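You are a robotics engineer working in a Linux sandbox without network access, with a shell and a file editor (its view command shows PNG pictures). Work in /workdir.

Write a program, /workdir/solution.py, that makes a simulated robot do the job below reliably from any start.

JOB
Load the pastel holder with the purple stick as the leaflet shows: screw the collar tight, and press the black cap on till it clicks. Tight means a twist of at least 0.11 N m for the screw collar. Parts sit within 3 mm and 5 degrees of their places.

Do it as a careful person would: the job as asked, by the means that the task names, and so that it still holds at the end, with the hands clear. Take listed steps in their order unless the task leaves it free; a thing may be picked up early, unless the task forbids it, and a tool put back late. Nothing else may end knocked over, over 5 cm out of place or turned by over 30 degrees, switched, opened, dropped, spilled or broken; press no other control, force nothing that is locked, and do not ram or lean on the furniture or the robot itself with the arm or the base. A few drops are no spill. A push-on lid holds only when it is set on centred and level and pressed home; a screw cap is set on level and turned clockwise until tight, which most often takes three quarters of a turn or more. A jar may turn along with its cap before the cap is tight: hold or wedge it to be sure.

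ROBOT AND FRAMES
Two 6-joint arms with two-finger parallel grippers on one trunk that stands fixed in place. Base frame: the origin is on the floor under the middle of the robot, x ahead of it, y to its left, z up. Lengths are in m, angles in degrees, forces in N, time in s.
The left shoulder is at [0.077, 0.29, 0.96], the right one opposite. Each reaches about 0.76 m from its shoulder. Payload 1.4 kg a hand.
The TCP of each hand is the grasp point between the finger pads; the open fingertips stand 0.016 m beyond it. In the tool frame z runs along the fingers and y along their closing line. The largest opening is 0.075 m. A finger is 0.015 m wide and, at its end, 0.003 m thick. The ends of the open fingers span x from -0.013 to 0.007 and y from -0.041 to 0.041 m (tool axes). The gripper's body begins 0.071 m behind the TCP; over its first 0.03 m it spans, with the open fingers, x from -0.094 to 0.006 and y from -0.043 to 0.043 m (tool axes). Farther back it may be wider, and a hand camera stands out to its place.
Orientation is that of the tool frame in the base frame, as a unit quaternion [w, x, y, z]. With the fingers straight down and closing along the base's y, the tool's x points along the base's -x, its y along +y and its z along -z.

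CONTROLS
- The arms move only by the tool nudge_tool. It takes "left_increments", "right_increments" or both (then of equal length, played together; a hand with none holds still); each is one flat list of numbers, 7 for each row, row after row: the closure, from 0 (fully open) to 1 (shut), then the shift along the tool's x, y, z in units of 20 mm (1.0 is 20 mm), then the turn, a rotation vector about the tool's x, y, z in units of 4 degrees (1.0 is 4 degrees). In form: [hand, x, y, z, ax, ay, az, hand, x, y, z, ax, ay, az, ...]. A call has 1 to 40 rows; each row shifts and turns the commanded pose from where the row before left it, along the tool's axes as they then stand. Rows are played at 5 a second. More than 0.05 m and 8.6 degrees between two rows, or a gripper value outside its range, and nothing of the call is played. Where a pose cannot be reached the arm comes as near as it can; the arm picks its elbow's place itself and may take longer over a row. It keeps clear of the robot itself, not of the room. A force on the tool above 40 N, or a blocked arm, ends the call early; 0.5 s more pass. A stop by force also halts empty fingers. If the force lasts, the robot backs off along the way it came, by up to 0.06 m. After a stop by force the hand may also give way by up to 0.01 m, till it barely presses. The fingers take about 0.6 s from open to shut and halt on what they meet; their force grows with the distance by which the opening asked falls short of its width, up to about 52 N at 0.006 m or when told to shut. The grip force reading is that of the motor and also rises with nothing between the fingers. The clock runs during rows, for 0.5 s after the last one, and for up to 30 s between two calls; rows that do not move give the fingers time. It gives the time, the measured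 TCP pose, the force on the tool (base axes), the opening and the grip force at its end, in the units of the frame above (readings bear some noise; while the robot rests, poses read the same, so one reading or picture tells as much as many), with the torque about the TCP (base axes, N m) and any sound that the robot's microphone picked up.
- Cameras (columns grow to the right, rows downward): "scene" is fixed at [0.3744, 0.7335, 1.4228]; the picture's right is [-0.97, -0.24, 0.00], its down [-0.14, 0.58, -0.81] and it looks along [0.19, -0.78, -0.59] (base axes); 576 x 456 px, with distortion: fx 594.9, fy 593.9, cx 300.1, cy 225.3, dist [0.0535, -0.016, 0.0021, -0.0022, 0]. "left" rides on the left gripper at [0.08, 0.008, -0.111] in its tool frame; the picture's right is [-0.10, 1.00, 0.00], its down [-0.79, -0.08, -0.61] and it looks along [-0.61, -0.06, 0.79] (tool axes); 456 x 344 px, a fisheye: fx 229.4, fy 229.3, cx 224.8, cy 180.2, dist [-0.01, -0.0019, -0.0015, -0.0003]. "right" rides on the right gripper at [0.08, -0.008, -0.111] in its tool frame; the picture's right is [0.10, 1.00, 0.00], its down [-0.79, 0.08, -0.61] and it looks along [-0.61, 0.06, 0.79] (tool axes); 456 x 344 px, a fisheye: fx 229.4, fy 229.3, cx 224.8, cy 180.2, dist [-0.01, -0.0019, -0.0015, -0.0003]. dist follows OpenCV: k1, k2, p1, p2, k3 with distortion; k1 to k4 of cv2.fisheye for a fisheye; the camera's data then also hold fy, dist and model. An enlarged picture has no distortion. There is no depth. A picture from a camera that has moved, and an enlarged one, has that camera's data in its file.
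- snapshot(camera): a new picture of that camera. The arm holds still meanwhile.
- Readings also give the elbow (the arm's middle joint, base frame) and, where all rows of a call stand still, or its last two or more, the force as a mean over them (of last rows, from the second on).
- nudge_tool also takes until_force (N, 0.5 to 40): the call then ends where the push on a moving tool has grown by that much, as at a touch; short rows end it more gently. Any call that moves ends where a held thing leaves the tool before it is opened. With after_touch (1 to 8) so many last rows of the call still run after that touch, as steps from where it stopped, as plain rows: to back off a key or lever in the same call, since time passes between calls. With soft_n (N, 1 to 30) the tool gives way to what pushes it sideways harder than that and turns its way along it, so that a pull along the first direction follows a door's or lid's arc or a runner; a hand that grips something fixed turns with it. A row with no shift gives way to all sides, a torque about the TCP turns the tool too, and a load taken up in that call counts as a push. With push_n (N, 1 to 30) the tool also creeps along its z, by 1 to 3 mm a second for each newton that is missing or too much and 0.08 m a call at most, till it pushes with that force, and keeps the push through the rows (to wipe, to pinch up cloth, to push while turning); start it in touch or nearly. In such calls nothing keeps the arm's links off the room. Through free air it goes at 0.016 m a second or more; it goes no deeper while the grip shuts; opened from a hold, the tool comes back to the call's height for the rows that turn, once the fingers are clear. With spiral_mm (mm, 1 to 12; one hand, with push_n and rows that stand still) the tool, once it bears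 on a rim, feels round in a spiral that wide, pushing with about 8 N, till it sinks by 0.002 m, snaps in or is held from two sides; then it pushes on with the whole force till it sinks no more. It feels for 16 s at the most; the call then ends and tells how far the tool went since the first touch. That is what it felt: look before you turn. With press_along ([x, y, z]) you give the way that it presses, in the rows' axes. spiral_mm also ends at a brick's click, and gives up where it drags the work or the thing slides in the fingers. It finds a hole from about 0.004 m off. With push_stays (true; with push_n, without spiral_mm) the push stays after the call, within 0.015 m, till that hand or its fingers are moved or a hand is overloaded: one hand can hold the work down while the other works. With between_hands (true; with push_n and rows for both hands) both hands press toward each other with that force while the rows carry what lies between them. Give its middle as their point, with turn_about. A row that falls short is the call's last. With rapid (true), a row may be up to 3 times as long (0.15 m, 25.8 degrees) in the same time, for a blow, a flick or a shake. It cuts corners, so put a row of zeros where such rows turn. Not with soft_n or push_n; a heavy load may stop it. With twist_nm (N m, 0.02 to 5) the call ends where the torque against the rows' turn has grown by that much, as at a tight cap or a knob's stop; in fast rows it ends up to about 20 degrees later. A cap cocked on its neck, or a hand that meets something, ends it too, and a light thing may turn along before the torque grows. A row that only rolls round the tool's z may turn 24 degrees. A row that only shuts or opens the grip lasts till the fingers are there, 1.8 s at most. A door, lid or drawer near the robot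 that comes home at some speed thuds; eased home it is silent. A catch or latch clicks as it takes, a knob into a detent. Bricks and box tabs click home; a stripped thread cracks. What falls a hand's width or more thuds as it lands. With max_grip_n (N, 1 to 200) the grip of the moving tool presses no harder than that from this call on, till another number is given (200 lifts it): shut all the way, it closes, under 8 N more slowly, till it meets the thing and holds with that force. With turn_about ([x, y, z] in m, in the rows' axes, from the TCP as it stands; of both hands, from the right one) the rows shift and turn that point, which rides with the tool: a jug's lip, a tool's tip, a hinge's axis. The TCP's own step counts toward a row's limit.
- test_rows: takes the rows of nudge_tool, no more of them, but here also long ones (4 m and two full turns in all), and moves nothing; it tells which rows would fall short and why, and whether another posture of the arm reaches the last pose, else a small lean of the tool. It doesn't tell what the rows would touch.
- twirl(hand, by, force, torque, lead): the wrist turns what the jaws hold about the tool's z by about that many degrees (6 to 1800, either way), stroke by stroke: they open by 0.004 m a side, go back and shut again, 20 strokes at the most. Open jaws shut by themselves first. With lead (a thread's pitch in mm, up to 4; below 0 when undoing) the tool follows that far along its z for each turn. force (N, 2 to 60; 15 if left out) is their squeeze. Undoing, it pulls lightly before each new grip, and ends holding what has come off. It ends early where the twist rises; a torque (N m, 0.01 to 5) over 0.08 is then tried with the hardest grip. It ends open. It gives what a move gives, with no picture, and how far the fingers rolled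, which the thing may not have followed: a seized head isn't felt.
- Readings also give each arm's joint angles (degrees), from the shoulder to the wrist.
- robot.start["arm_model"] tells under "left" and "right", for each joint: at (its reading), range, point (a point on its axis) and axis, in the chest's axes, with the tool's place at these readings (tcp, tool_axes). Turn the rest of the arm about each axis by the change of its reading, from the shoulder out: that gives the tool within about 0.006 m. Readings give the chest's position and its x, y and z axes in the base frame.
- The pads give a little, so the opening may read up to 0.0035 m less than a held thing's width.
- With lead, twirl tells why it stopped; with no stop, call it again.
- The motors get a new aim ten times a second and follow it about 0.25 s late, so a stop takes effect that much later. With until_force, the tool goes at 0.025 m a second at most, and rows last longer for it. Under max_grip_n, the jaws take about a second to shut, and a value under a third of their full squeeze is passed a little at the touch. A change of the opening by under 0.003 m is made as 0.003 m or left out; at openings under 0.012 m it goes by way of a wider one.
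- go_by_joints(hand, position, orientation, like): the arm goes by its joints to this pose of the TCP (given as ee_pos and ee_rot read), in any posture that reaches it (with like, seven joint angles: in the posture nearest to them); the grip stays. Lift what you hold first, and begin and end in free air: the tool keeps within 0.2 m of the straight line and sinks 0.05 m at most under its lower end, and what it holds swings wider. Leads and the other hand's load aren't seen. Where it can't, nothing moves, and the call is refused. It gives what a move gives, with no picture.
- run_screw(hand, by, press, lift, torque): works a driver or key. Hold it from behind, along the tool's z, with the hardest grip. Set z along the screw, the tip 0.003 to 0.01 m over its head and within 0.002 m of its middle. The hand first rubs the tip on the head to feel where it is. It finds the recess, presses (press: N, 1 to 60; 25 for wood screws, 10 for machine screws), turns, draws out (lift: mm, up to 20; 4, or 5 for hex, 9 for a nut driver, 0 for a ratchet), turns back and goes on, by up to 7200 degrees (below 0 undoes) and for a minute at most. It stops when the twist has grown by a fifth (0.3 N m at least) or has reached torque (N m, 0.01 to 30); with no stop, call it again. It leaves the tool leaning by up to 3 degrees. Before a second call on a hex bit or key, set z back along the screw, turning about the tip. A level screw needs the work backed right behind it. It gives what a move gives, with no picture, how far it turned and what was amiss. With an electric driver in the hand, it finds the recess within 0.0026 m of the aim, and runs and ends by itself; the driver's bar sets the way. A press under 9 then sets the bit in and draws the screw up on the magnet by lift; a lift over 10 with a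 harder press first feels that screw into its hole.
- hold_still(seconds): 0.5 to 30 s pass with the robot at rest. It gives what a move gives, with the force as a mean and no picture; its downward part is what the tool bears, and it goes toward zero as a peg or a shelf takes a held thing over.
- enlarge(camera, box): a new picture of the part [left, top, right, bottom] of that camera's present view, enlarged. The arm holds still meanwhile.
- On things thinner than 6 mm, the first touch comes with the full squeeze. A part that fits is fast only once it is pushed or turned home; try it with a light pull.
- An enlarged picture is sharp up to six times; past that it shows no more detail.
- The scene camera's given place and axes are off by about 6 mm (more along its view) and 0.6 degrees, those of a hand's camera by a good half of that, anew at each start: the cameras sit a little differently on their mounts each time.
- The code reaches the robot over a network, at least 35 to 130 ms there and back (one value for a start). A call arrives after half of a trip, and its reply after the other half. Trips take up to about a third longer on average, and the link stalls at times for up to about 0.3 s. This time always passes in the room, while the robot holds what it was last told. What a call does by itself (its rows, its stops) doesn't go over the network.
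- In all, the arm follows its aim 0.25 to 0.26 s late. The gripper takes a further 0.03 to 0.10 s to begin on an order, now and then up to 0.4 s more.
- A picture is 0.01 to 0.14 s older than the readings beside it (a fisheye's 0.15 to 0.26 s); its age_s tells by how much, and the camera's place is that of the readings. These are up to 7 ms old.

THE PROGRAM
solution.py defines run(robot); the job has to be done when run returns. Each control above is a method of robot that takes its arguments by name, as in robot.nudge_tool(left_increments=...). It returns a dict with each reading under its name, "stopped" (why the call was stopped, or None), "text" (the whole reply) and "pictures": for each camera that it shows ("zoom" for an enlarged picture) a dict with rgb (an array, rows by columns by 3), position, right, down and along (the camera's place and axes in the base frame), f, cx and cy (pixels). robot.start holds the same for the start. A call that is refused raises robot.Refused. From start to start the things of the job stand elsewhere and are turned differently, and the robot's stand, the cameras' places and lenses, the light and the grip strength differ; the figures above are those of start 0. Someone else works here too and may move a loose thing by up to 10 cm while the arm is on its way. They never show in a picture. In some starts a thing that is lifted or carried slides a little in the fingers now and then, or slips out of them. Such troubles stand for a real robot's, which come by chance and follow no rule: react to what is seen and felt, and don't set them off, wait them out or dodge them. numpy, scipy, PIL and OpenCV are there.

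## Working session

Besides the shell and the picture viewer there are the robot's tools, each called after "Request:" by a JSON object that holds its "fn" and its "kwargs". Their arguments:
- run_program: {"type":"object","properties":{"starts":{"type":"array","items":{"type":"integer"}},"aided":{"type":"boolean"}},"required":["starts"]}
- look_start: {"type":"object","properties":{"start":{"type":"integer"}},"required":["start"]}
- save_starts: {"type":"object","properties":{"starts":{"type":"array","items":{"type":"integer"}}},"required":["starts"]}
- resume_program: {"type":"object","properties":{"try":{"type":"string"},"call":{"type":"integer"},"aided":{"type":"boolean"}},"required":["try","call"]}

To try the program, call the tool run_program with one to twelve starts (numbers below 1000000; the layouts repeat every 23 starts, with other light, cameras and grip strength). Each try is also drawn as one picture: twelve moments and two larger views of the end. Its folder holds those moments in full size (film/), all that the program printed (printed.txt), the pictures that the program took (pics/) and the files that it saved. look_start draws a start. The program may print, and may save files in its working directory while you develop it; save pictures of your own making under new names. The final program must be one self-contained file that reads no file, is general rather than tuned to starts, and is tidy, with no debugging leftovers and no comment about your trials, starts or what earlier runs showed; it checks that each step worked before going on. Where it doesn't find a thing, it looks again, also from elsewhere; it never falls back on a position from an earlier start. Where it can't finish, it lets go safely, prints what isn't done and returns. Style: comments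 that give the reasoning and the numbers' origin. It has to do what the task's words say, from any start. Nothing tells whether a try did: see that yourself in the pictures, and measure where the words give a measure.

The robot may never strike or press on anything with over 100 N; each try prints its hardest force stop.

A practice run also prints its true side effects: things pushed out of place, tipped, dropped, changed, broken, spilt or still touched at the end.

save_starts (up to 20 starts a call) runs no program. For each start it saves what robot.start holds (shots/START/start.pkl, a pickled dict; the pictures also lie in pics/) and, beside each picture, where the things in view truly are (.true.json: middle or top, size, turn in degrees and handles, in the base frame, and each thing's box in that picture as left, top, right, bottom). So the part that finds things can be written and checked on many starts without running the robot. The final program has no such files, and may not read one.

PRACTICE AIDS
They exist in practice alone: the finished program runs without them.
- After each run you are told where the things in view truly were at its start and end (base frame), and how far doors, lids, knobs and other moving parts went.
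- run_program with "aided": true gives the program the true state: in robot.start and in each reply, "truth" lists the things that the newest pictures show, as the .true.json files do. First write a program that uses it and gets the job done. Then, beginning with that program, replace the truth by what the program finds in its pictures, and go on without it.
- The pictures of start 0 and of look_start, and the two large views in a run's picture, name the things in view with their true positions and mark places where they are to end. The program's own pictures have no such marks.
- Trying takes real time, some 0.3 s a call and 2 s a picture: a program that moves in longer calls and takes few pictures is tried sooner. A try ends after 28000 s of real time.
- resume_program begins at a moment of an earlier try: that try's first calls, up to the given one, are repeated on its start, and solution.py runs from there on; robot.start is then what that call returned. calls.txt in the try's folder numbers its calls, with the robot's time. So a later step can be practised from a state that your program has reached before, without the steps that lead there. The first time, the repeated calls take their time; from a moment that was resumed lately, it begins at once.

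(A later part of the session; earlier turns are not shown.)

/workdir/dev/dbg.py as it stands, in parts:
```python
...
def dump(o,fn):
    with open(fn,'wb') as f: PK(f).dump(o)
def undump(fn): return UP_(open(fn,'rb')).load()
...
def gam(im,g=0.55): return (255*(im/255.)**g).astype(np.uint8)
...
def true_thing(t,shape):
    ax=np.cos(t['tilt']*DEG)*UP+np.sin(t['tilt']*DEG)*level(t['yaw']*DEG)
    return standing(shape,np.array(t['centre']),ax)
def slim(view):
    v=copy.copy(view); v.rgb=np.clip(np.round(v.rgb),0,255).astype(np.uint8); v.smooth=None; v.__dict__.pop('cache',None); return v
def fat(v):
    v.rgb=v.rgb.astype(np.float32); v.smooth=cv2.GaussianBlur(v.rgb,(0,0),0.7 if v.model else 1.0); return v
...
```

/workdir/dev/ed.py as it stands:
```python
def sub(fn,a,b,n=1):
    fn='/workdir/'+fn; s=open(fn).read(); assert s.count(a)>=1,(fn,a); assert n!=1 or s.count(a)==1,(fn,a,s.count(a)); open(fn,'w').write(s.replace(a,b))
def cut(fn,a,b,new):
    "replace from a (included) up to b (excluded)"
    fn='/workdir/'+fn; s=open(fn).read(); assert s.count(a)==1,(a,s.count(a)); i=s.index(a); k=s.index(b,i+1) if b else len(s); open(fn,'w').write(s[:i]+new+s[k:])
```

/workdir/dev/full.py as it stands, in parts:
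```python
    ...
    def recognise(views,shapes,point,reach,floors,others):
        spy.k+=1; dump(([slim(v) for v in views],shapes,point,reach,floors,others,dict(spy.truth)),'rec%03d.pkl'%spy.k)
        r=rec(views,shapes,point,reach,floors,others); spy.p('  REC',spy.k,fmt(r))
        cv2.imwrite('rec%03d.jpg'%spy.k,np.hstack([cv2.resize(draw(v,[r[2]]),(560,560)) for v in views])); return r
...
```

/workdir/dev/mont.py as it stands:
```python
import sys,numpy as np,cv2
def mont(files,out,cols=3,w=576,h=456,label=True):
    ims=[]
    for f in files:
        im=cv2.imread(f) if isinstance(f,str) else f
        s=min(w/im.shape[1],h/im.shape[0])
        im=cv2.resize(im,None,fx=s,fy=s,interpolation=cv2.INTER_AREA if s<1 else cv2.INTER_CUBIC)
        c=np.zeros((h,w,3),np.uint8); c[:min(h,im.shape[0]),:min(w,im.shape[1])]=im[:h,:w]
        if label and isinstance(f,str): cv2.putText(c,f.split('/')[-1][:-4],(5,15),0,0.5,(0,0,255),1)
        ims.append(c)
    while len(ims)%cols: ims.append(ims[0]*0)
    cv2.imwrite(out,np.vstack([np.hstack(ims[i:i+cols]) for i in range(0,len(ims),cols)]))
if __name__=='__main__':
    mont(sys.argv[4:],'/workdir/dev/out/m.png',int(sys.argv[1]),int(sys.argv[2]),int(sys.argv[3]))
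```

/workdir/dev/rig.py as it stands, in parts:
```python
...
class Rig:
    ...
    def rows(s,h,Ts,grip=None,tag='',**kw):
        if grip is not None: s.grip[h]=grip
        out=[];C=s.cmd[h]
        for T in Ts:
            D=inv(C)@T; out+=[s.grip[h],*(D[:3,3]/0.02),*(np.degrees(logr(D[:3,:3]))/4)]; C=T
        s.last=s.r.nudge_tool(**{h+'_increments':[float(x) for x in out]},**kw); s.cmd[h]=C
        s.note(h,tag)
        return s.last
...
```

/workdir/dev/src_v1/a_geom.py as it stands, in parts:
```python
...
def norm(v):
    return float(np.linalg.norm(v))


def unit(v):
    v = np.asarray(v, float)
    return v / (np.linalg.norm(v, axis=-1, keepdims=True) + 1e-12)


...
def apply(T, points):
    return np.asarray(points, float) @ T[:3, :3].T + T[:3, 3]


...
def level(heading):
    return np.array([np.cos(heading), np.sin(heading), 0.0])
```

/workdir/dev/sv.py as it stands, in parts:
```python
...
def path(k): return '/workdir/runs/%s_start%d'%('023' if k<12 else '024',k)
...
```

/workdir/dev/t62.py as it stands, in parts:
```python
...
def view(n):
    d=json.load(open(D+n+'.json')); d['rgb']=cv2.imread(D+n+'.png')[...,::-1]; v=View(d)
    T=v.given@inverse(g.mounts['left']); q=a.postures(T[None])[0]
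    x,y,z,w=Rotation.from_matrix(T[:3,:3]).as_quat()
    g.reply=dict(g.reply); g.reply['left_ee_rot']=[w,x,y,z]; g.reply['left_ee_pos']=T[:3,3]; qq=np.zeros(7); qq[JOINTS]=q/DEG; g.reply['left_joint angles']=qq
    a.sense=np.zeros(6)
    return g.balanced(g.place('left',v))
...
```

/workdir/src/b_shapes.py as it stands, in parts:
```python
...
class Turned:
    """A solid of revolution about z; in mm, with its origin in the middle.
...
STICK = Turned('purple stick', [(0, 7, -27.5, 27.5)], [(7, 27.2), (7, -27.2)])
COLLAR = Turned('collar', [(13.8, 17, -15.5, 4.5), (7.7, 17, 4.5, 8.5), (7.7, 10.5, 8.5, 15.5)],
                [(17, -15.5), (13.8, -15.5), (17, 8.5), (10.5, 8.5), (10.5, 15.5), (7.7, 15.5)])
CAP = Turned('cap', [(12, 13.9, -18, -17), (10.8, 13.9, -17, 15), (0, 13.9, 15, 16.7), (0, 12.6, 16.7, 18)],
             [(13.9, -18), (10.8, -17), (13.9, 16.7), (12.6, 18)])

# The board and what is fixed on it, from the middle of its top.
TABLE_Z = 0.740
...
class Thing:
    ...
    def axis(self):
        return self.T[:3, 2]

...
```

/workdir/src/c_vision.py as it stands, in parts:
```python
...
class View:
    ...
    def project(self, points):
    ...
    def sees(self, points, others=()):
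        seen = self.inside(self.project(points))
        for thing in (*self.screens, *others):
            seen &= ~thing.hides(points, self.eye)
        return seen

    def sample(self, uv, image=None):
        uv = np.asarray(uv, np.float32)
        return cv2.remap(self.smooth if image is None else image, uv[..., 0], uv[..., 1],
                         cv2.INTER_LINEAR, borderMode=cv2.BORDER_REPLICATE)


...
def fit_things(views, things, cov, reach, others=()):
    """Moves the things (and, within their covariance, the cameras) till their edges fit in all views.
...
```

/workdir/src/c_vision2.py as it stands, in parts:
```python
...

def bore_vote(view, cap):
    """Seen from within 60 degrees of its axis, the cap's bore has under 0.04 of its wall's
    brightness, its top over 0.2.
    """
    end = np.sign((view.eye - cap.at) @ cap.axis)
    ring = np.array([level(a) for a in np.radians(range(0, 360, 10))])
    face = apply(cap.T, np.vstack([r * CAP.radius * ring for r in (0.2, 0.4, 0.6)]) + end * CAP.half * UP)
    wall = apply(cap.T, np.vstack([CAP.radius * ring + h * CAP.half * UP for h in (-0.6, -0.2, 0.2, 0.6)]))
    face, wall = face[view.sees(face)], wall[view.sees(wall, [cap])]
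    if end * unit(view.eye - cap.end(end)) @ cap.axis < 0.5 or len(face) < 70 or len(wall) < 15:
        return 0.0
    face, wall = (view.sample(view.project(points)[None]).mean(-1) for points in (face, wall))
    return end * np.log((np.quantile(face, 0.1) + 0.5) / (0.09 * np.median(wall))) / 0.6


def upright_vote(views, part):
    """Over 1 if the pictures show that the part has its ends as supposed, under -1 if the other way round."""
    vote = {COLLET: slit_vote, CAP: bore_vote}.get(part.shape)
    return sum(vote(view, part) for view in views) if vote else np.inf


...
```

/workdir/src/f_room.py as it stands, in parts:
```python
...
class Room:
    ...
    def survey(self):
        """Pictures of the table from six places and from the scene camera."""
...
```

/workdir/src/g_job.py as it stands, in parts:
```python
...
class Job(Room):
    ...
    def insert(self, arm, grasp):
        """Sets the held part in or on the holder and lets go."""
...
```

```bash
cd /workdir; grep -h " REC " runs/030_start*/log.txt | sed -E 's/.*\(([-0-9.]+), ([0-9.]+), ([a-z]+).*/\3 \1 \2/' | awk '{printf "%s %d %.2f\n",$1,$2,$3}' | sort -k1,1 -k2,2n | awk '{a[$1]=a[$1]" "$2"/"$3} END{for(k in a) print k,a[k]}'; n=$(grep -n "no second view" runs/030_start6/log.txt | head -1 | cut -d: -f1); sed -n "$((n-34)),$((n+3))p" runs/030_start6/log.txt | grep -v "^   #" | cut -c1-250
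```

```text
cap  68/0.52 69/0.52 70/0.73 72/0.53 77/0.56 84/0.58 86/0.56 86/0.58 97/0.60 98/0.62 100/0.60 100/0.62 101/0.62 104/0.64 106/0.66 107/0.65 112/0.66 114/0.66 117/0.69 119/0.67 125/0.67 128/0.69 133/0.71 134/0.72 136/0.69 141/0.70 141/0.75 142/0.74 146/0.77 147/0.70 148/0.74 149/0.72 156/0.77 158/0.75 158/0.77
collet  -87/0.00 -53/0.18 25/0.51 47/0.48 61/0.53 62/0.53 73/0.60 82/0.59 88/0.60 90/0.60 90/0.61 114/0.67 120/0.70 124/0.71 137/0.74 149/0.84
stick  136/0.89 153/0.89 156/0.91 157/0.91 159/0.91 160/0.92 161/0.92 162/0.92 162/0.92 162/0.93 163/0.93 163/0.93 163/0.93 164/0.93 164/0.93 165/0.94 166/0.95
collar  -127/0.08 -126/0.00 -104/0.12 -89/0.16 -69/0.20 -47/0.24 57/0.48 73/0.52 84/0.54 89/0.56 92/0.56 133/0.62 165/0.68 165/0.68 179/0.71 187/0.73 200/0.76 201/0.76 205/0.77 222/0.79 232/0.81
> fit cap #371
> track_board #371
  < board_shift T[1. 0. 0.] z[  0.   0. 100.] x[100.   0.   0.] cpu 0.0
< track_board None cpu 0.0
> plan cap[ 509.5 -282.4  761.5][-95.6 -29.3  -0. ] True #372
< plan (1.1553, right, T[6.9 2.5 5.1] z[-86.8 -31.6 -38.3] x[-36.  -13.1  92.4], T[-4.8  5.7  5.1] z[ 59.4 -70.8 -38.3] x[ 24.6 -29.3  92.4], None) cpu 1.4
> take right cap[ 509.5 -282.4  761.5][-95.6 -29.3  -0. ] T[6.9 2.5 5.1] z[-86.8 -31.6 -38.3] x[-36.  -13.1  92.4] #372
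  < calibrate 119 cpu 0.0
> confirm right cap[ 509.5 -282.4  761.5][-95.6 -29.3  -0. ] #377
  REFIT 28 cap[ 511.1 -284.   761.5][-95.6 -29.2   0. ] (34.4147, 0.5247)
< confirm cap[ 511.1 -284.   761.5][-95.6 -29.2   0. ] cpu 0.1
> confirm right cap[ 511.1 -284.   761.5][-95.6 -29.2   0. ] #379
  REFIT 29 cap[ 511.3 -285.1  761.5][-95.7 -29.    0. ] (48.9850, 0.5999)
< confirm cap[ 511.3 -285.1  761.5][-95.7 -29.    0. ] cpu 0.1
  < miss 0.0061 cpu 0.0
  < miss 0.0005 cpu 0.0
  < sink -0.0008 cpu 0.0
< take None cpu 0.4
> insert right T[-4.8  5.7  5.1] z[ 59.4 -70.8 -38.3] x[ 24.6 -29.3  92.4] #387
  < calibrate 73 cpu 0.0
PRINT no second view of the holder can be had
> recover #390
```

```bash
cd /workdir; n=$(grep -n "does not go on" runs/030_start21/log.txt | head -1 | cut -d: -f1); m=$(grep -n "^> insert" runs/030_start21/log.txt | awk -F: -v n=$n '$1<n{x=$1}END{print x}'); sed -n "$m,${n}p" runs/030_start21/log.txt | grep -E "insert|FIT|  cap|  collar|sink|miss" | cut -c1-150 | head -75
```

```text
> insert left T[-11.7  -2.1   0.4] z[97.6 17.2 13.1] x[ 12.9   2.3 -99.1] #338
  FIT 29 [46.6 72.9  0.  62.1 47.3]
        cap[575.6  -2.  936.4][-6.6 -1.7 99.8] true [566.  -3. 939.] 176
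        collar[577.5   4.7 858.4][  0.2  -0.1 100. ] true [567.   0. 861.] 0
  FIT 30 [20.4 72.3  0.  55.8 47.7]
        cap[570.5  -3.  928.8][13.2  1.5 99.1] true [566.  -3. 939.] 176
        collar[575.8   4.5 860.1][ -0.9  -0.1 100. ] true [567.   0. 861.] 0
  FIT 31 [17.3 73.1  0.  54.4 47.4]
        cap[572.3  -2.3 929.3][  0.2  -1.8 100. ] true [566.  -3. 939.] 176
        collar[576.8   4.5 860.7][ -0.6  -0.1 100. ] true [567.   0. 861.] 0
  FIT 32 [17.6 72.2  0.  58.5 48.8]
        cap[575.1  -1.8 918.7][  1.5  -1.3 100. ] true [566.  -3. 939.] 176
        collar[576.5   4.5 859.7][ -0.6  -0.4 100. ] true [567.   0. 861.] 0
  FIT 33 [48.6 72.1  0.  56.2 48.5]
        cap[577.6  -2.  938.8][-7.3 -1.2 99.7] true [566.  -3. 939.] 176
        collar[579.6   4.9 859.4][  0.2   0.  100. ] true [567.   0. 861.] 0
  FIT 34 [42.8 58.1  0.  56.1 42.6]
        cap[578.2   5.3 916.9][  1.4   1.4 100. ] true [567.   4. 918.] 179
        collar[578.8   4.3 859.1][ -0.8   0.4 100. ] true [567.   0. 861.] 0
  FIT 35 [40.  50.5  0.  55.3 41. ]
        cap[578.4   6.9 916.5][  1.2   1.9 100. ] true [567.   4. 918.] 179
        collar[578.7   4.5 858.7][ -0.6   0.7 100. ] true [567.   0. 861.] 0
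  FIT 36 [42.4 62.3 32.  59.2 46.8]
        cap[574.    5.2 912.7][ 3.5 -1.8 99.9] true [567.   4. 918.] 179
        collar[575.1   5.7 859.4][ -1.   -0.3 100. ] true [567.   0. 861.] 0
  FIT 37 [15.3 57.8  0.   0.  47.2]
        cap[577.5   5.9 901.7][12.8  0.8 99.2] true [567.   4. 918.] 179
        collar[575.6   5.9 863. ][ -1.1   0.3 100. ] true [567.   0. 861.] 0
  FIT 38 [28.2 56.6 35.1 55.7 42.3]
        cap[578.3   5.7 918. ][14.2  0.5 99. ] true [567.   4. 918.] 179
        collar[580.3   5.  859. ][ -0.6   0.7 100. ] true [567.   0. 861.] 0
  < miss 0.0024 cpu 0.0
  < miss 0.0024 cpu 0.0
  < miss 0.0012 cpu 0.0
  < sink 0.0013 cpu 0.0
  FIT 39 [43.4 65.8  0.  55.6 47. ]
        cap[578.5   3.1 909.7][-3.7 -0.5 99.9] true [569.   3. 913.] 177
        collar[579.2   4.2 855.2][  0.3  -0.8 100. ] true [568.  -1. 861.] 1
  FIT 40 [47.  63.2  0.  68.3 47.9]
        cap[577.3   3.1 908.3][ -1.6  -0.6 100. ] true [569.   3. 913.] 177
        collar[577.8   2.4 854.3][  0.2  -0.4 100. ] true [568.  -1. 861.] 1
  FIT 41 [18.3 63.7  0.  57.4 44.4]
        cap[572.5   2.4 900.8][20.6  6.1 97.7] true [569.   3. 913.] 177
        collar[573.7   2.5 855.9][  0.3  -1.3 100. ] true [568.  -1. 861.] 1
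  FIT 42 [24.6 58.6  0.   0.  46.4]
        cap[576.8   3.1 893.2][ -1.6   1.5 100. ] true [569.   3. 913.] 177
        collar[576.9   4.3 858.1][ -0.1   0.3 100. ] true [568.  -1. 861.] 1
  FIT 43 [47.4 64.7  0.  60.6 46. ]
        cap[577.7   3.1 908.7][ -2.3  -0.5 100. ] true [569.   3. 913.] 177
        collar[578.    3.9 854.7][  0.4  -0.6 100. ] true [568.  -1. 861.] 1
  < miss 0.0033 cpu 0.0
  < miss 0.0016 cpu 0.0
  < miss 0.0010 cpu 0.0
  < sink 0.0029 cpu 0.0
  FIT 44 [53.7 77.   0.  77.6 49. ]
        cap[577.6   0.6 906.9][-3.   3.6 99.9] true [571.   0. 913.] 175
        collar[574.8   4.4 851.3][  0.4   1.6 100. ] true [568.   0. 861.] 0
  < miss 0.0032 cpu 0.0
  < miss 0.0010 cpu 0.0
  < sink 0.0043 cpu 0.0
  FIT 45 [54.1 86.9  0.  82.5 50.5]
        cap[574.5   1.6 904.3][-3.6  3.8 99.9] true [570.   1. 913.] 176
        collar[572.5   4.2 850.3][  0.4   1.6 100. ] true [567.   0. 861.] 0
  FIT 46 [58.9 93.7  0.  81.7 54.3]
        cap[571.6   5.2 911.7][  1.3   0.7 100. ] true [568.   4. 919.] 179
        collar[570.8   4.1 851.9][  0.8  -0.7 100. ] true [567.   0. 861.] 0
  < miss 0.0036 cpu 0.0
  < miss 0.0012 cpu 0.0
  < sink 0.0023 cpu 0.0
  FIT 47 [53.7 92.7  0.  76.8 52.5]
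        cap[572.1   1.8 904.2][-2.8  2.4 99.9] true [568.   1. 913.] 177
        collar[571.3   3.  851. ][  1.2  -0.3 100. ] true [567.   0. 861.] 0
  < miss 0.0009 cpu 0.0
  < sink 0.0026 cpu 0.0
  FIT 48 [51.  86.4  0.  80.1 52.2]
```

```bash
cd /workdir; for s in 5 9 12 18 21; do grep "TRUE" runs/030_start$s/log.txt | tail -1 | grep -o "cap \[[^|]*|"; done; grep -n -E "vote|REC|^> (plan|take|lay|insert|inspect)|^< plan|PRINT" runs/030_start21/log.txt | grep -E "cap|vote|PRINT" | cut -c1-220; grep -n -E "vote|REC|^> (plan|take|lay|insert|inspect)|^< plan|PRINT" runs/030_start16/log.txt | tail -42 | head -24| cut -c1-220
```

```text
cap [517.   0. 887.] y-175 t0 |
cap [517.  50. 887.] y154 t0 |
cap [518.  51. 887.] y134 t0 |
cap [568. -50. 887.] y-140 t0 |
cap [567.  -1. 887.] y136 t0 |
38:  vote inf
41:> inspect (cap) [420. -89. 760.] #36
50:  REC 2 (117.8791, 0.6868, cap[411.6 -98.4 753.5][17.1 98.5 -1.3])
51:  vote -1.8
62:  vote inf
73:  vote -3.7
84:> plan cap[411.5 -98.8 753.7][-16.8 -98.6   0.1] #62
527:> plan cap[411.5 -98.8 753.7][-16.8 -98.6   0.1] True #320
529:> take left cap[411.5 -98.8 753.7][-16.8 -98.6   0.1] T[ 0.  11.9  0.4] z[ -0.  -99.1  13.1] x[ -0.  -13.1 -99.1] #320
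533:PRINT a move was refused: it found no way there; nothing moved
1051:PRINT the cap does not go on
1059:> lay left cap[463.  184.  761.9][  -0. -100.    0.] T[0. 8. 2.] z[  -0. -100.   -0.] x[   0.    0. -100.] #504
1135:> inspect (cap) [456. 181. 760.] #549
1142:  REC 80 (128.4726, 0.6935, cap[457.2 189.2 759.7][ 4.1 99.9 -0.3])
1143:  vote 0.0
1148:  vote 1.8
1153:> plan cap[456.1 189.4 761.8][ 4.3 99.9 -0. ] True #561
1155:> take left cap[456.1 189.4 761.8][ 4.3 99.9 -0. ] T[-0.  -6.9  6. ] z[  0.   86.6 -50. ] x[ -0.  -50.  -86.6] #561
686:< plan (0.5579, left, T[6.3 0.  6.9] z[-79.3   0.  -60.9] x[-60.9   0.   79.3], T[0.  6.3 6.9] z[ -0.  -79.3 -60.9] x[ -0.  -60.9  79.3], None) cpu 2.1
687:> take left cap[352.3 -18.4 761.9][-100.    -0.8    0.1] T[6.3 0.  6.9] z[-79.3   0.  -60.9] x[-60.9   0.   79.3] #438
700:PRINT the cap is no longer where it was
736:> inspect (cap) [360. -17. 760.] #475
743:  REC 33 (142.0190, 0.7380, cap[353.5 -17.8 760.6][-100.    -0.6   -1.7])
744:  vote 3.0
749:> plan cap[352.9 -18.2 761.9][-100.    -1.    -0.1] True #483
750:< plan (0.5528, left, T[6.3 0.  6.9] z[-79.3   0.  -60.9] x[-60.9   0.   79.3], T[0.  6.3 6.9] z[ -0.  -79.3 -60.9] x[ -0.  -60.9  79.3], None) cpu 2.3
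751:> take left cap[352.9 -18.2 761.9][-100.    -1.    -0.1] T[6.3 0.  6.9] z[-79.3   0.  -60.9] x[-60.9   0.   79.3] #483
760:PRINT the cap is no longer where it was
796:> inspect (cap) [357. -17. 760.] #518
803:  REC 35 (134.5779, 0.7177, cap[353.3 -17.7 760.5][-100.    -0.5   -1.8])
804:  vote 3.0
809:> plan cap[352.8 -17.9 761.9][-100.    -0.9   -0.1] True #526
810:< plan (0.5499, left, T[6.3 0.  6.9] z[-79.3   0.  -60.9] x[-60.9   0.   79.3], T[0.  6.3 6.9] z[ -0.  -79.3 -60.9] x[ -0.  -60.9  79.3], None) cpu 2.3
811:> take left cap[352.8 -17.9 761.9][-100.    -0.9   -0.1] T[6.3 0.  6.9] z[-79.3   0.  -60.9] x[-60.9   0.   79.3] #526
838:> insert left T[0.  6.3 6.9] z[ -0.  -79.3 -60.9] x[ -0.  -60.9  79.3] #543
1026:PRINT the cap is not seen as it should be in the fingers
1033:> lay_aside left #578
1034:> lay left cap[357.7  96.4 766. ][  0.   0. 100.] T[-3.7 -6.3 21.5] z[ 30.4  52.7 -79.3] x[39.7 68.7 60.9] #578
1111:> inspect (cap) [345.  91. 760.] #624
1118:  REC 66 (158.7431, 0.7479, cap[346.6  94.9 764.6][ -0.4  -0.5 100. ])
1119:  vote 8.8
1124:> plan cap[346.   95.2 765.9][ -0.1  -0.1 100. ] True #632
```

```bash
cd /workdir; python - <<'E'
import sys; sys.path.insert(0,'dev')
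from ed import *
cut('src/b_shapes.py',"CAP = Turned(","# The board and what","""CAP = Turned('cap', [(12, 13.7, -18, -17), (10.7, 13.7, -17, 15), (0, 13.7, 15, 16.7), (0, 12.2, 16.7, 18)],
             [(13.7, -17.9), (10.7, -17.2), (13.7, 16.7), (12.2, 18)])

""")
cut('src/b_shapes.py',"COLLAR = Turned(","CAP = Turned(","""COLLAR = Turned('collar', [(13.9, 17.1, -15.5, 4.5), (7.7, 17.1, 4.5, 8.5), (7.7, 10.5, 8.5, 15.5)],
                [(17.1, -15.5), (13.9, -15.5), (17.1, 8.5), (10.5, 8.5), (10.5, 15.5), (7.7, 15.5)])
""")
E
cd dev; cat > t64.py <<'E'
from dbg import *
from mont import mont
data=[]
for f in sorted(glob.glob('/workdir/runs/030_*/rec*.pkl')):
    views,shapes,point,reach,floors,others,truth=undump(f)
    if list(shapes)!=[CAP]: continue
    tag=f.split('/')[-2]
    if sum(d[0]==tag for d in data)>=3: continue
    data.append((tag,[fat(v) for v in views],point,floors,others,truth['holder cap']))
for f in sorted(glob.glob('/workdir/runs/02[34]_*/survey.pkl')):
    board,L=undump(f)
    vs=[(v,t) for tag,k,v,t in L if k is CAP]
    if not vs: continue
    t=vs[0][1]; t=t['holder cap'] if isinstance(t,dict) else [x for x in t if x['name']=='holder cap'][0]
    for v,_ in vs: v.screens=[s for s in v.screens if isinstance(s,Thing)]
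    data.append((f.split('/')[-2],[fat(v) for v,_ in vs],np.array(t['centre']),[.74,.748],[],t))
out=[]
for tag,views,point,floors,others,t in data:
    s,sh,part=recognise(views,[CAP],point,.028,floors,others)
    tr=true_thing(t,CAP); right=np.sign(tr.axis@part.axis)
    print(tag,'%.0f %.2f'%(s,sh),'dot %.2f'%(tr.axis@part.axis),'vote*right %.1f'%(upright_vote(views,part)*right),flush=True)
    out.append((tag,[slim(v) for v in views],part,right))
dump(out,'out/caps.pkl')
E
time python t64.py | paste - - | column -t
```

```text
bash: column: command not found

real	1m24.509s
user	1m19.127s
sys	0m6.093s
```

```bash
cd /workdir/dev; cat > t65.py <<'E'
from dbg import *
from mont import mont
D=undump('out/caps.pkl'); rows=[]; ims=[]
ring=np.array([level(a) for a in np.radians(range(0,360,10))])
for tag,views,cap,right in D:
    for v in views:
        fat(v); end=np.sign((v.eye-cap.at)@cap.axis); c=end*unit(v.eye-cap.end(end))@cap.axis
        if c<.3: continue
        closed=end*right>0
        def S_(r,h=18):
            P=apply(cap.T,r*MM*ring+end*h*MM*UP); return v.sample(v.project(P)[None]).mean(-1)[0],v.sees(P)
        disc=np.concatenate([S_(r)[0][S_(r)[1]] for r in (2.7,5.5,8.2)])
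        if len(disc)<70: continue
        an,ok=S_(11.3,18 if 1 else 17.6)
        wall=apply(cap.T,np.vstack([CAP.radius*ring+h*CAP.half*UP for h in(-.6,-.2,.2,.6)])); wall=v.sample(v.project(wall[v.sees(wall,[cap])])[None]).mean(-1)
        row=(closed,c,tag,np.quantile(disc,[.1,.5,.9]),np.quantile(an[ok],[.1,.5,.9]),np.median(wall),bore_vote(v,cap)*end)
        uv=v.project(cap.at); r=int(v.focal[0]*.03/norm(cap.at-v.eye))
        im=cv2.getRectSubPix(np.clip(v.rgb[...,::-1],0,255).astype(np.uint8),(2*r,2*r),tuple(float(x) for x in uv))
        rows.append((row,gam(im)))
rows.sort(key=lambda r:(r[0][0],r[0][1]))
for i,(r,im) in enumerate(rows):
    print(i,int(r[0]),'%.2f'%r[1],r[2][:3]+r[2][9:],r[3],r[4],'%.0f'%r[5],'v %.1f'%r[6],'new %.2f'%np.log((r[4][1]+2)/(r[3][0]+2)))
E
python t65.py
```

```text
0 0 0.32 0237 [57.5 59.  61.1] [58.3 59.9 71.9] 57 v 0.0 new 0.04
1 0 0.33 0234 [ 5.8 15.6 34.8] [19.9 28.5 43.6] 60 v -0.0 new 1.36
2 0 0.34 02418 [10.2 12.9 16.9] [13.  37.9 53.1] 38 v -0.0 new 1.18
3 0 0.35 03021 [32.5 35.  37.3] [32.5 35.3 44.3] 51 v 0.0 new 0.08
4 0 0.36 0235 [ 9.3 12.8 20.6] [12.9 37.4 46.3] 58 v -0.0 new 1.25
5 0 0.36 0230 [3.2 5.4 8.1] [19.5 31.5 38.6] 73 v -0.0 new 1.86
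6 0 0.39 0238 [1.2 2.6 7. ] [13.  22.  28.4] 58 v -0.0 new 2.03
7 0 0.40 0235 [ 7.   9.6 12.4] [ 8.  28.9 43.1] 52 v -0.0 new 1.23
8 0 0.40 02415 [4.1 5.3 8.4] [11.9 31.9 45. ] 93 v -0.0 new 1.71
9 0 0.42 0235 [10.5 13.4 18.6] [11.1 34.6 42.3] 55 v -0.0 new 1.07
10 0 0.42 0305 [ 8.8 12.6 18.9] [12.8 37.8 59.8] 56 v -0.0 new 1.31
11 0 0.43 03018 [10.4 12.7 15.3] [ 9.7 37.3 51.4] 37 v -0.0 new 1.16
12 0 0.46 0305 [15.5 18.4 23. ] [18.  41.6 49. ] 68 v -0.0 new 0.91
13 0 0.48 0232 [15.7 21.1 24.4] [25.4 41.1 83.6] 52 v -0.0 new 0.89
14 0 0.49 0306 [35.4 36.5 37.5] [35.9 37.8 45. ] 64 v 0.0 new 0.06
15 0 0.49 0306 [38.9 39.8 41.1] [39.3 41.  52.6] 68 v 0.0 new 0.05
16 0 0.51 03021 [12.3 15.4 18.6] [25.3 33.3 73.6] 47 v 1.8 new 0.90
17 0 0.52 0308 [1.  2.3 4.5] [ 6.3 22.7 29.5] 67 v -2.3 new 2.11
18 0 0.52 0309 [0.9 1.8 4.9] [ 6.9 20.  24.4] 59 v -2.2 new 2.03
19 0 0.53 0306 [31.8 32.8 34. ] [31.8 34.3 39. ] 52 v 3.2 new 0.07
20 0 0.53 0239 [1.  1.9 9.5] [13.5 29.5 34.8] 67 v -2.3 new 2.34
21 0 0.53 0306 [33.1 34.2 35.3] [33.1 36.5 43.1] 55 v 3.2 new 0.09
22 0 0.53 0304 [ 3.5  5.4 19.1] [ 4.9 27.5 57.3] 57 v -0.4 new 1.68
23 0 0.57 02415 [3.1 4.9 8.5] [ 8.4 32.3 39.9] 99 v -1.5 new 1.91
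24 0 0.58 02419 [ 2.5  8.  24.5] [20.1 41.5 51.3] 72 v -1.3 new 2.27
25 0 0.58 0238 [0.9 1.9 3.7] [ 4.8 20.1 26.8] 65 v -2.4 new 2.03
26 0 0.60 02415 [1.3 2.8 4.9] [ 8.4 24.9 33.7] 85 v -2.5 new 2.11
27 0 0.60 0238 [1.5 2.3 3.6] [11.8 24.5 30.6] 43 v -1.1 new 2.03
28 0 0.63 0233 [2.2 3.4 6.9] [ 7.1 26.8 35.6] 69 v -1.4 new 1.93
29 0 0.63 0239 [0.6 1.7 7.4] [12.5 30.6 35.5] 73 v -2.9 new 2.51
30 0 0.65 0233 [1.8 2.9 6.7] [11.4 26.4 34.3] 66 v -1.6 new 2.02
31 0 0.65 02419 [ 1.6  4.7 19.8] [14.5 41.2 59.4] 75 v -2.0 new 2.48
32 0 0.70 02415 [2.2 3.2 6.6] [12.  26.7 38.2] 61 v -1.2 new 1.93
33 0 0.75 0230 [1.7 3.3 5.3] [14.7 24.5 37.3] 82 v -2.0 new 1.96
34 0 0.75 02420 [1.  1.7 3.2] [ 0.9 18.2 24.3] 68 v -2.4 new 1.92
35 0 0.78 0239 [0.6 1.1 2.4] [11.6 26.1 34.8] 69 v -2.9 new 2.39
36 0 0.82 0230 [1.5 2.6 4.8] [19.  26.1 38.3] 96 v -2.4 new 2.08
37 0 0.86 02419 [1.  2.6 8.8] [30.7 40.9 75.9] 89 v -2.8 new 2.67
38 0 0.97 02419 [ 5.6 18.3 22.2] [29.9 38.7 78. ] 116 v -0.9 new 1.68
39 1 0.33 03018 [ 6.7 21.6 35.3] [ 9.8 31.4 38.4] 50 v -0.0 new 1.34
40 1 0.34 02417 [57.  58.5 59.9] [57.3 59.8 61.7] 60 v 0.0 new 0.05
41 1 0.34 03012 [38.8 41.3 44.6] [38.5 44.9 50.7] 39 v 0.0 new 0.14
42 1 0.34 0236 [60.4 61.5 62.3] [60.3 62.  68.5] 57 v 0.0 new 0.02
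43 1 0.35 0236 [60.4 61.4 62.5] [59.2 62.8 66. ] 60 v 0.0 new 0.04
44 1 0.37 0236 [59.  60.  61.2] [56.2 61.  68.8] 45 v 0.0 new 0.03
45 1 0.38 0306 [54.3 55.3 56.5] [52.2 57.2 66.4] 52 v 0.0 new 0.05
46 1 0.39 02417 [55.3 56.9 58.7] [55.  57.1 58.6] 54 v 0.0 new 0.03
47 1 0.41 02311 [29.9 31.4 33.1] [29.2 34.5 38. ] 58 v 0.0 new 0.13
48 1 0.42 02310 [52.9 54.  55. ] [52.7 54.2 55.4] 56 v 0.0 new 0.02
49 1 0.42 0231 [35.5 36.5 37.4] [30.8 35.9 49.6] 28 v -0.0 new 0.01
50 1 0.45 02412 [34.8 37.4 39.2] [33.6 38.4 42.4] 49 v 0.0 new 0.09
51 1 0.48 0236 [46.8 47.7 49.1] [44.7 49.6 51.1] 59 v 0.0 new 0.06
52 1 0.49 03018 [ 1.8  3.  13.1] [ 3.4 19.8 42.4] 42 v -0.0 new 1.76
53 1 0.49 0231 [24.8 25.6 26.2] [23.6 26.9 41.9] 51 v -0.0 new 0.08
54 1 0.51 0300 [81.3 85.1 86.8] [76.7 84.9 88. ] 68 v 4.3 new 0.04
55 1 0.52 02416 [121.7 125.5 136.1] [110.5 125.5 141.5] 57 v 5.3 new 0.03
56 1 0.53 02412 [28.1 30.9 32.9] [26.8 31.9 34.8] 42 v 3.4 new 0.12
57 1 0.53 0304 [ 2.8  4.3 14.7] [ 3.8 22.6 53.3] 52 v -0.6 new 1.64
58 1 0.53 0303 [52.9 53.6 54.7] [51.2 54.2 56.1] 42 v 4.4 new 0.02
59 1 0.55 0301 [27.3 27.9 28.6] [26.9 28.  28.9] 60 v 2.7 new 0.02
60 1 0.55 0301 [24.5 25.  25.5] [24.3 25.  25.9] 55 v 2.7 new 0.02
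61 1 0.55 0304 [ 2.8  4.7 14. ] [ 5.5 24.9 55.1] 56 v -0.7 new 1.72
62 1 0.57 02412 [27.3 30.4 32.4] [25.3 31.3 34.5] 42 v 3.3 new 0.13
63 1 0.57 03016 [26.8 28.7 30.2] [27.1 29.2 31. ] 48 v 3.1 new 0.08
64 1 0.57 0301 [26.8 27.3 27.9] [25.8 27.6 28.5] 61 v 2.7 new 0.03
65 1 0.58 0306 [43.8 45.9 47.3] [44.7 47.1 49.8] 63 v 3.4 new 0.07
66 1 0.59 02422 [39.4 40.3 41.6] [39.4 41.1 42.8] 66 v 3.2 new 0.04
67 1 0.59 02413 [22.5 23.4 24.2] [21.4 26.2 33.2] 39 v 3.1 new 0.14
68 1 0.59 03016 [30.9 32.8 34.9] [31.2 33.  35.5] 58 v 3.0 new 0.06
69 1 0.61 0231 [20.8 21.6 22.2] [20.4 22.3 41.4] 46 v 2.7 new 0.07
70 1 0.63 02310 [38.5 39.  39.6] [38.2 40.3 47. ] 43 v 3.9 new 0.04
71 1 0.63 0231 [23.3 24.  24.8] [22.9 24.4 40.4] 39 v 3.2 new 0.04
72 1 0.65 02414 [ 30.3  84.3 157.1] [ 27.7 121.4 155.2] 105 v 2.0 new 1.34
73 1 0.66 02422 [38.6 39.7 41.3] [38.5 40.2 41.5] 67 v 3.1 new 0.04
74 1 0.67 02418 [26.6 27.6 28.8] [25.8 27.8 29.8] 53 v 2.9 new 0.04
75 1 0.68 02413 [21.6 22.8 23.9] [21.  22.7 25.3] 54 v 2.5 new 0.05
76 1 0.69 02310 [35.1 35.7 36.1] [35.  35.6 36.5] 59 v 3.2 new 0.01
77 1 0.69 02413 [19.4 20.3 21.2] [18.  20.1 21.8] 44 v 2.7 new 0.03
78 1 0.69 02416 [126.5 132.9 143. ] [129.  138.4 142.7] 51 v 5.6 new 0.09
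79 1 0.70 02311 [24.7 26.9 28.4] [24.1 26.4 29.1] 70 v 2.3 new 0.06
80 1 0.70 02310 [34.6 35.1 35.7] [34.4 35.4 36.5] 60 v 3.1 new 0.02
81 1 0.71 02418 [16.3 17.9 19.3] [15.5 18.  19.9] 52 v 2.1 new 0.09
82 1 0.72 02416 [123.5 130.5 140.2] [ 92.6 135.4 139.9] 50 v 5.5 new 0.09
83 1 0.76 0237 [1.6 2.9 4.8] [ 8.9 18.4 31.7] 82 v -2.1 new 1.74
84 1 0.76 02422 [34.1 34.8 35.4] [33.3 34.8 36.4] 66 v 2.9 new 0.02
85 1 0.77 02421 [14.3 16.2 18.2] [13.4 16.8 19.4] 62 v 1.6 new 0.14
86 1 0.81 02422 [36.2 37.5 38.9] [36.5 38.3 39.2] 70 v 2.9 new 0.05
87 1 0.84 02416 [ 99.6 118.8 126.9] [ 76.3 116.5 133.5] 56 v 5.0 new 0.15
88 1 0.86 02310 [37.2 37.9 38.4] [36.8 37.8 38.4] 70 v 3.0 new 0.02
```

```bash
cd /workdir; python - <<'E'
import sys; sys.path.insert(0,'dev')
from ed import *
cut('src/c_vision2.py',"def bore_vote(","def upright_vote(",'''def bore_vote(view, cap):
    """The cap's shut end is evenly bright. At its open end, the chamfer is about twice as bright
    as the bore, or more.
    """
    end = np.sign((view.eye - cap.at) @ cap.axis)
    ring = np.array([level(a) for a in np.radians(range(0, 360, 10))])
    areas = [apply(cap.T, np.vstack([r * MM * ring for r in radii]) + end * CAP.half * UP) for radii in ((3, 5.5, 8), (11.3,))]
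    shown = [points[view.sees(points)] for points in areas]
    if end * unit(view.eye - cap.end(end)) @ cap.axis < 0.3 or any(len(s) < 0.65 * len(a) for s, a in zip(shown, areas)):
        return 0.0
    middle, rim = (np.median(view.sample(view.project(points)[None]).mean(-1)) + 2 for points in shown)
    return end * max((0.35 - np.log(rim / middle)) / 0.25, -2)


''')
E
sed -n "838,1026p" runs/030_start16/log.txt | grep -E "insert|FIT|  cap|sink|miss" | cut -c1-150 | awk '/FIT/{printf "%s",$0;next}1' | head -50
cd dev; cat > t66.py <<'E'
from dbg import *
import collections
res=collections.defaultdict(list)
for f in sorted(glob.glob('/workdir/runs/030_*/fit*.pkl')):
    views,things,cov,reach,others,truth=undump(f)
    if things[0].shape not in (CAP,COLLET): continue
    key=f.split('/')[-2][4:],things[0].shape.name
    if len(res[key])>=5: continue
    views=[fat(v) for v in views]; sh=fit_things(views,things,cov,reach,others)
    if sh[0]>.38:
        for v in views: v.screens+=things[1:]
        res[key].append('%.2f:'%sh[0]+'/'.join('%.1f'%upright_vote([v],things[0]) for v in views))
for k,v in res.items(): print(*k,*v)
E
python t66.py
```

```text
> insert left T[0.  6.3 6.9] z[ -0.  -79.3 -60.9] x[ -0.  -60.9  79.3] #543
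  FIT 38 [39.9 72.9  0.  82.3 56.6]        cap[469.2 114.7 932. ][ 2.2 18.1 98.3] true [471. 104. 930.] 1
  FIT 39 [39.1 71.9  0.  82.6 70.8]        cap[469.6 113.8 928.4][ 0.1 26.2 96.5] true [471. 104. 930.] 1
  FIT 40 [33.7 77.7  0.  83.4 62.1]        cap[469.5 115.4 928.6][ 0.4 17.5 98.5] true [471. 104. 930.] 1
  FIT 41 [37.2 76.   0.  82.6 63.4]        cap[469.4 113.1 922.9][ 2.9 15.5 98.8] true [471. 104. 930.] 1
  FIT 42 [48.4 70.5  0.  82.7 72. ]        cap[469.4 112.2 929.4][ 0.3 37.7 92.6] true [471. 104. 930.] 1
  FIT 43 [43.5 91.3  0.  82.4 76.9]        cap[471.  107.1 921. ][  1.3   1.  100. ] true [472.  98. 926.] 23
  FIT 44 [32.8 91.   0.  86.6 76.6]        cap[471.3 105.7 915.3][ 1.1 12.4 99.2] true [472.  98. 926.] 23
  FIT 45 [26.3 91.7  0.  85.4 76.8]        cap[471.1 105.2 914.4][ 2.1 15.3 98.8] true [472.  98. 926.] 23
  FIT 46 [38.3 91.4  0.  94.2 74.2]        cap[471.1 106.7 907.7][ -0.8   1.9 100. ] true [472.  98. 926.] 23
  FIT 47 [22.4 90.7  0.  85.9 77.3]        cap[471.2 103.8 917. ][ 2.1 29.  95.7] true [472.  98. 926.] 23
  < miss 0.0054 cpu 0.0
  < miss 0.0016 cpu 0.0
  < miss 0.0006 cpu 0.0
  < sink -0.0012 cpu 0.0
  FIT 48 [34.3 91.5  0.  90.2 70.1]        cap[472.1 108.4 913.1][ -0.4  -2.7 100. ] true [473.  98. 916.] 22
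  FIT 49 [41.6 92.2  0.  31.9 74. ]        cap[472.7 106.8 906.3][-4.   5.9 99.7] true [473.  98. 916.] 22
  FIT 50 [42.4 89.9  0.   0.  69.8]        cap[473.5 109.6 897.5][ -1.6 -14.4  98.9] true [473.  98. 916.] 22
  FIT 51 [24.5 92.   0.   0.  69.6]        cap[472.2 108.4 897.2][-1.  -3.8 99.9] true [473.  98. 916.] 22
  FIT 52 [38.5 92.1  0.  90.3 70.2]        cap[472.  108.5 913.3][  0.4 -10.   99.5] true [473.  98. 916.] 22
  FIT 53 [25.9 91.3  0.  80.4 74. ]        cap[471.1 109.2 923.2][ 0.5 15.8 98.7] true [470. 102. 942.] 15
  FIT 54 [36.3 90.5  0.  80.4 81.3]        cap[470.9 109.  921.9][ 1.1 15.5 98.8] true [470. 102. 942.] 15
  FIT 55 [19.1 91.3  0.  96.8 74.6]        cap[470.4 109.1 916. ][ 0.4 20.  98. ] true [470. 102. 942.] 15
  FIT 56 [ 9.3 91.4  0.  93.9 79. ]        cap[471.4 108.5 907.5][ 0.8 27.  96.3] true [470. 102. 942.] 15
  FIT 57 [10.2 90.9  0.  79.2 80.5]        cap[471.8 102.4 922.8][ 0.1 81.3 58.3] true [470. 102. 942.] 15
  < miss 0.0030 cpu 0.0
  < miss 0.0012 cpu 0.0
  < sink -0.0003 cpu 0.0
  FIT 58 [35.  91.3  0.   0.  83.7]        cap[468.3 106.  897.7][ 2.  17.  98.5] true [468. 100. 916.] 14
  FIT 59 [28.8 90.7  0.   0.  82.9]        cap[468.7 105.8 896.8][-0.1 17.9 98.4] true [468. 100. 916.] 14
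  FIT 60 [14.7 90.4  0.   0.  85.9]        cap[467.8 106.7 882.7][ 0.7  6.9 99.8] true [468. 100. 916.] 14
  FIT 61 [18.1 91.8  0.   0.  79.7]        cap[467.3 106.1 882.9][-0.4  3.4 99.9] true [468. 100. 916.] 14
  FIT 62 [17.3 91.   0.   0.  71.4]        cap[468.8 102.  896.1][ 1.4 53.9 84.2] true [468. 100. 916.] 14
start1 collet 0.63:0.3/0.0 0.60:0.7/0.0 0.59:0.5/0.0 0.63:0.0/0.0
start12 collet 0.48:2.4/0.0 0.55:2.3/0.0 0.60:2.6/0.0 0.60:2.5/0.0 0.62:0.0/0.0
start12 cap 0.78:0.0/0.0 0.83:0.0/0.0 0.81:0.0/0.0 0.80:0.0/0.0 0.74:0.0/0.0
start16 collet 0.68:1.5/0.0 0.63:2.0/0.0 0.63:1.8/0.0 0.69:2.1/0.0 0.69:0.0/0.0
start16 cap 0.51:1.5/0.0 0.48:1.4/0.0 0.40:1.5/0.0 0.39:1.4/0.0 0.39:1.5/0.0
start18 collet 0.65:2.3/0.0 0.63:2.6/0.0 0.63:2.4/0.0 0.67:2.6/0.0 0.61:0.0/0.0
start18 cap 0.73:2.0/0.0 0.73:2.0/0.0 0.70:0.0/0.0 0.72:0.0/0.0 0.76:0.0/0.0
start21 collet 0.63:1.8/0.0 0.65:2.6/0.0 0.68:2.0/0.0 0.54:0.0/0.0
start21 cap 0.49:-1.4/0.0 0.41:-1.4/0.0 0.45:-1.0/0.0 0.39:0.0/0.0 0.41:0.0/0.0
start4 collet 0.53:2.4/0.0 0.60:2.4/0.0 0.58:2.1/0.0 0.59:0.0/0.0
start5 collet 0.58:1.3/0.0 0.55:1.8/0.0 0.57:1.5/0.0 0.55:0.0/0.0
start5 cap 0.65:2.0/0.0 0.72:0.0/0.0 0.72:0.0/0.0 0.76:0.0/0.0 0.85:0.0/0.0
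start6 collet 0.48:1.5/0.0 0.51:1.5/0.0 0.57:2.2/0.0 0.56:2.0/0.0 0.59:0.0/0.0
start6 cap
start8 collet 0.49:-0.0/0.0 0.60:0.3/0.0 0.67:1.0/0.0 0.65:2.0/0.0 0.68:2.5/0.0
start9 collet 0.72:1.5/-0.0 0.73:1.7/0.0 0.71:1.6/0.0 0.65:0.0/0.0
start9 cap 0.75:2.0/0.0 0.77:2.0/0.0 0.76:0.0/0.0 0.73:0.0/0.0 0.79:0.0/0.0
```

```bash
cd /workdir; python dev/mont.py 1 1120 560 runs/030_start16/fit038.jpg runs/030_start16/fit042.jpg; sed -n "811,842p" runs/030_start16/log.txt | cut -c1-200
```

```text
> take left cap[352.8 -17.9 761.9][-100.    -0.9   -0.1] T[6.3 0.  6.9] z[-79.3   0.  -60.9] x[-60.9   0.   79.3] #526
   #527 t953 r [ 279.3 -224.1 1014. ] F [-0.3  0.4 -0.2] M [-0.01, -0.04, 0.05] op 75/0  
   #528 t953 r go_by_joints [ 279.2 -223.9 1013.1] F [-1.4 -1.  -0.5] M [0.04, -0.01, 0.05] op 75/0  
   #529 t957 l [336.5 -26.7 803.6] F [-0.4  1.1 -0.2] M [0.02, 0.02, -0.04] op 46/0  
   #530 t958 l go_by_joints [336.7 -26.7 803.7] F [-0.3 -0.5 -0.3] M [0.02, 0.03, 0.03] op 46/0  
  < calibrate 98 cpu 0.0
> confirm left cap[352.8 -17.9 761.9][-100.    -0.9   -0.1] #531
  REFIT 36 cap[350.7 -18.6 761.9][-100.    -1.    -0.1] (21.7843, 0.4595)
< confirm cap[350.7 -18.6 761.9][-100.    -1.    -0.1] cpu 0.1
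   #533 t959 l [341.1 -28.  795.5] F [0.4 0.3 0.3] M [0.03, 0.02, 0.01] op 46/0  
> confirm left cap[350.7 -18.6 761.9][-100.    -1.    -0.1] #533
  REFIT 37 cap[348.8 -19.5 761.9][-100.    -0.4   -0. ] (21.1471, 0.4563)
< confirm cap[348.8 -19.5 761.9][-100.    -0.4   -0. ] cpu 0.1
   #535 t961 l [345.  -28.  773.6] F [ 1.2 -1.3 -1.2] M [-0.01, 0.01, -0.01] op 46/0  
  < miss 0.0066 cpu 0.0
   #536 t963 l [350.4 -31.1 775.7] F [-0.   0.  -0.3] M [0.0, -0.05, 0.02] op 46/0  
   #537 t964 l [350.5 -31.  775.7] F [ 0.1 -0.  -0.3] M [-0.02, 0.02, -0.02] op 46/0  
  < miss 0.0020 cpu 0.0
   #538 t966 l [351.2 -33.1 776.2] F [ 0.2 -0.  -0.2] M [0.02, -0.04, 0.0] op 46/0  
   #539 t968 l [351.2 -33.2 776.2] F [-0.1 -0.5  0.2] M [-0.01, 0.01, -0.01] op 46/0  
  < miss 0.0004 cpu 0.0
   #540 t969 l [348.9 -29.4 766.8] F [-1.4  0.6  1.5] M [-0.01, 0.0, 0.01] op 46/0  
   #541 t971 l [348.6 -29.8 767.1] F [ 0.2 -0.1 -0. ] M [-0.03, -0.01, -0.02] op 46/0  
  < sink -0.0005 cpu 0.0
   #542 t974 l [348.9 -29.9 767.2] F [ 0.6 -0.7 -0.1] M [0.04, 0.01, 0.0] op 26/16  
   #543 t976 l [349.5 -28.9 806. ] F [0.1 0.3 0.5] M [0.0, 0.04, -0.01] op 26/16  
< take None cpu 0.4
> insert left T[0.  6.3 6.9] z[ -0.  -79.3 -60.9] x[ -0.  -60.9  79.3] #543
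   #544 t981 l [473.  108.4 938.8] F [-0.1  0.8 -0.9] M [0.04, -0.05, 0.01] op 26/16  
   #545 t982 l go_by_joints [473.  108.4 938.9] F [-1.5  0.4 -0.6] M [0.09, -0.04, 0.0] op 26/16  
  < calibrate 94 cpu 0.0
   #547 t986 r [361.5 112.1 928.5] F [-0.9 -0.4  0.1] M [-0.01, 0.05, 0.04] op 75/0  
```

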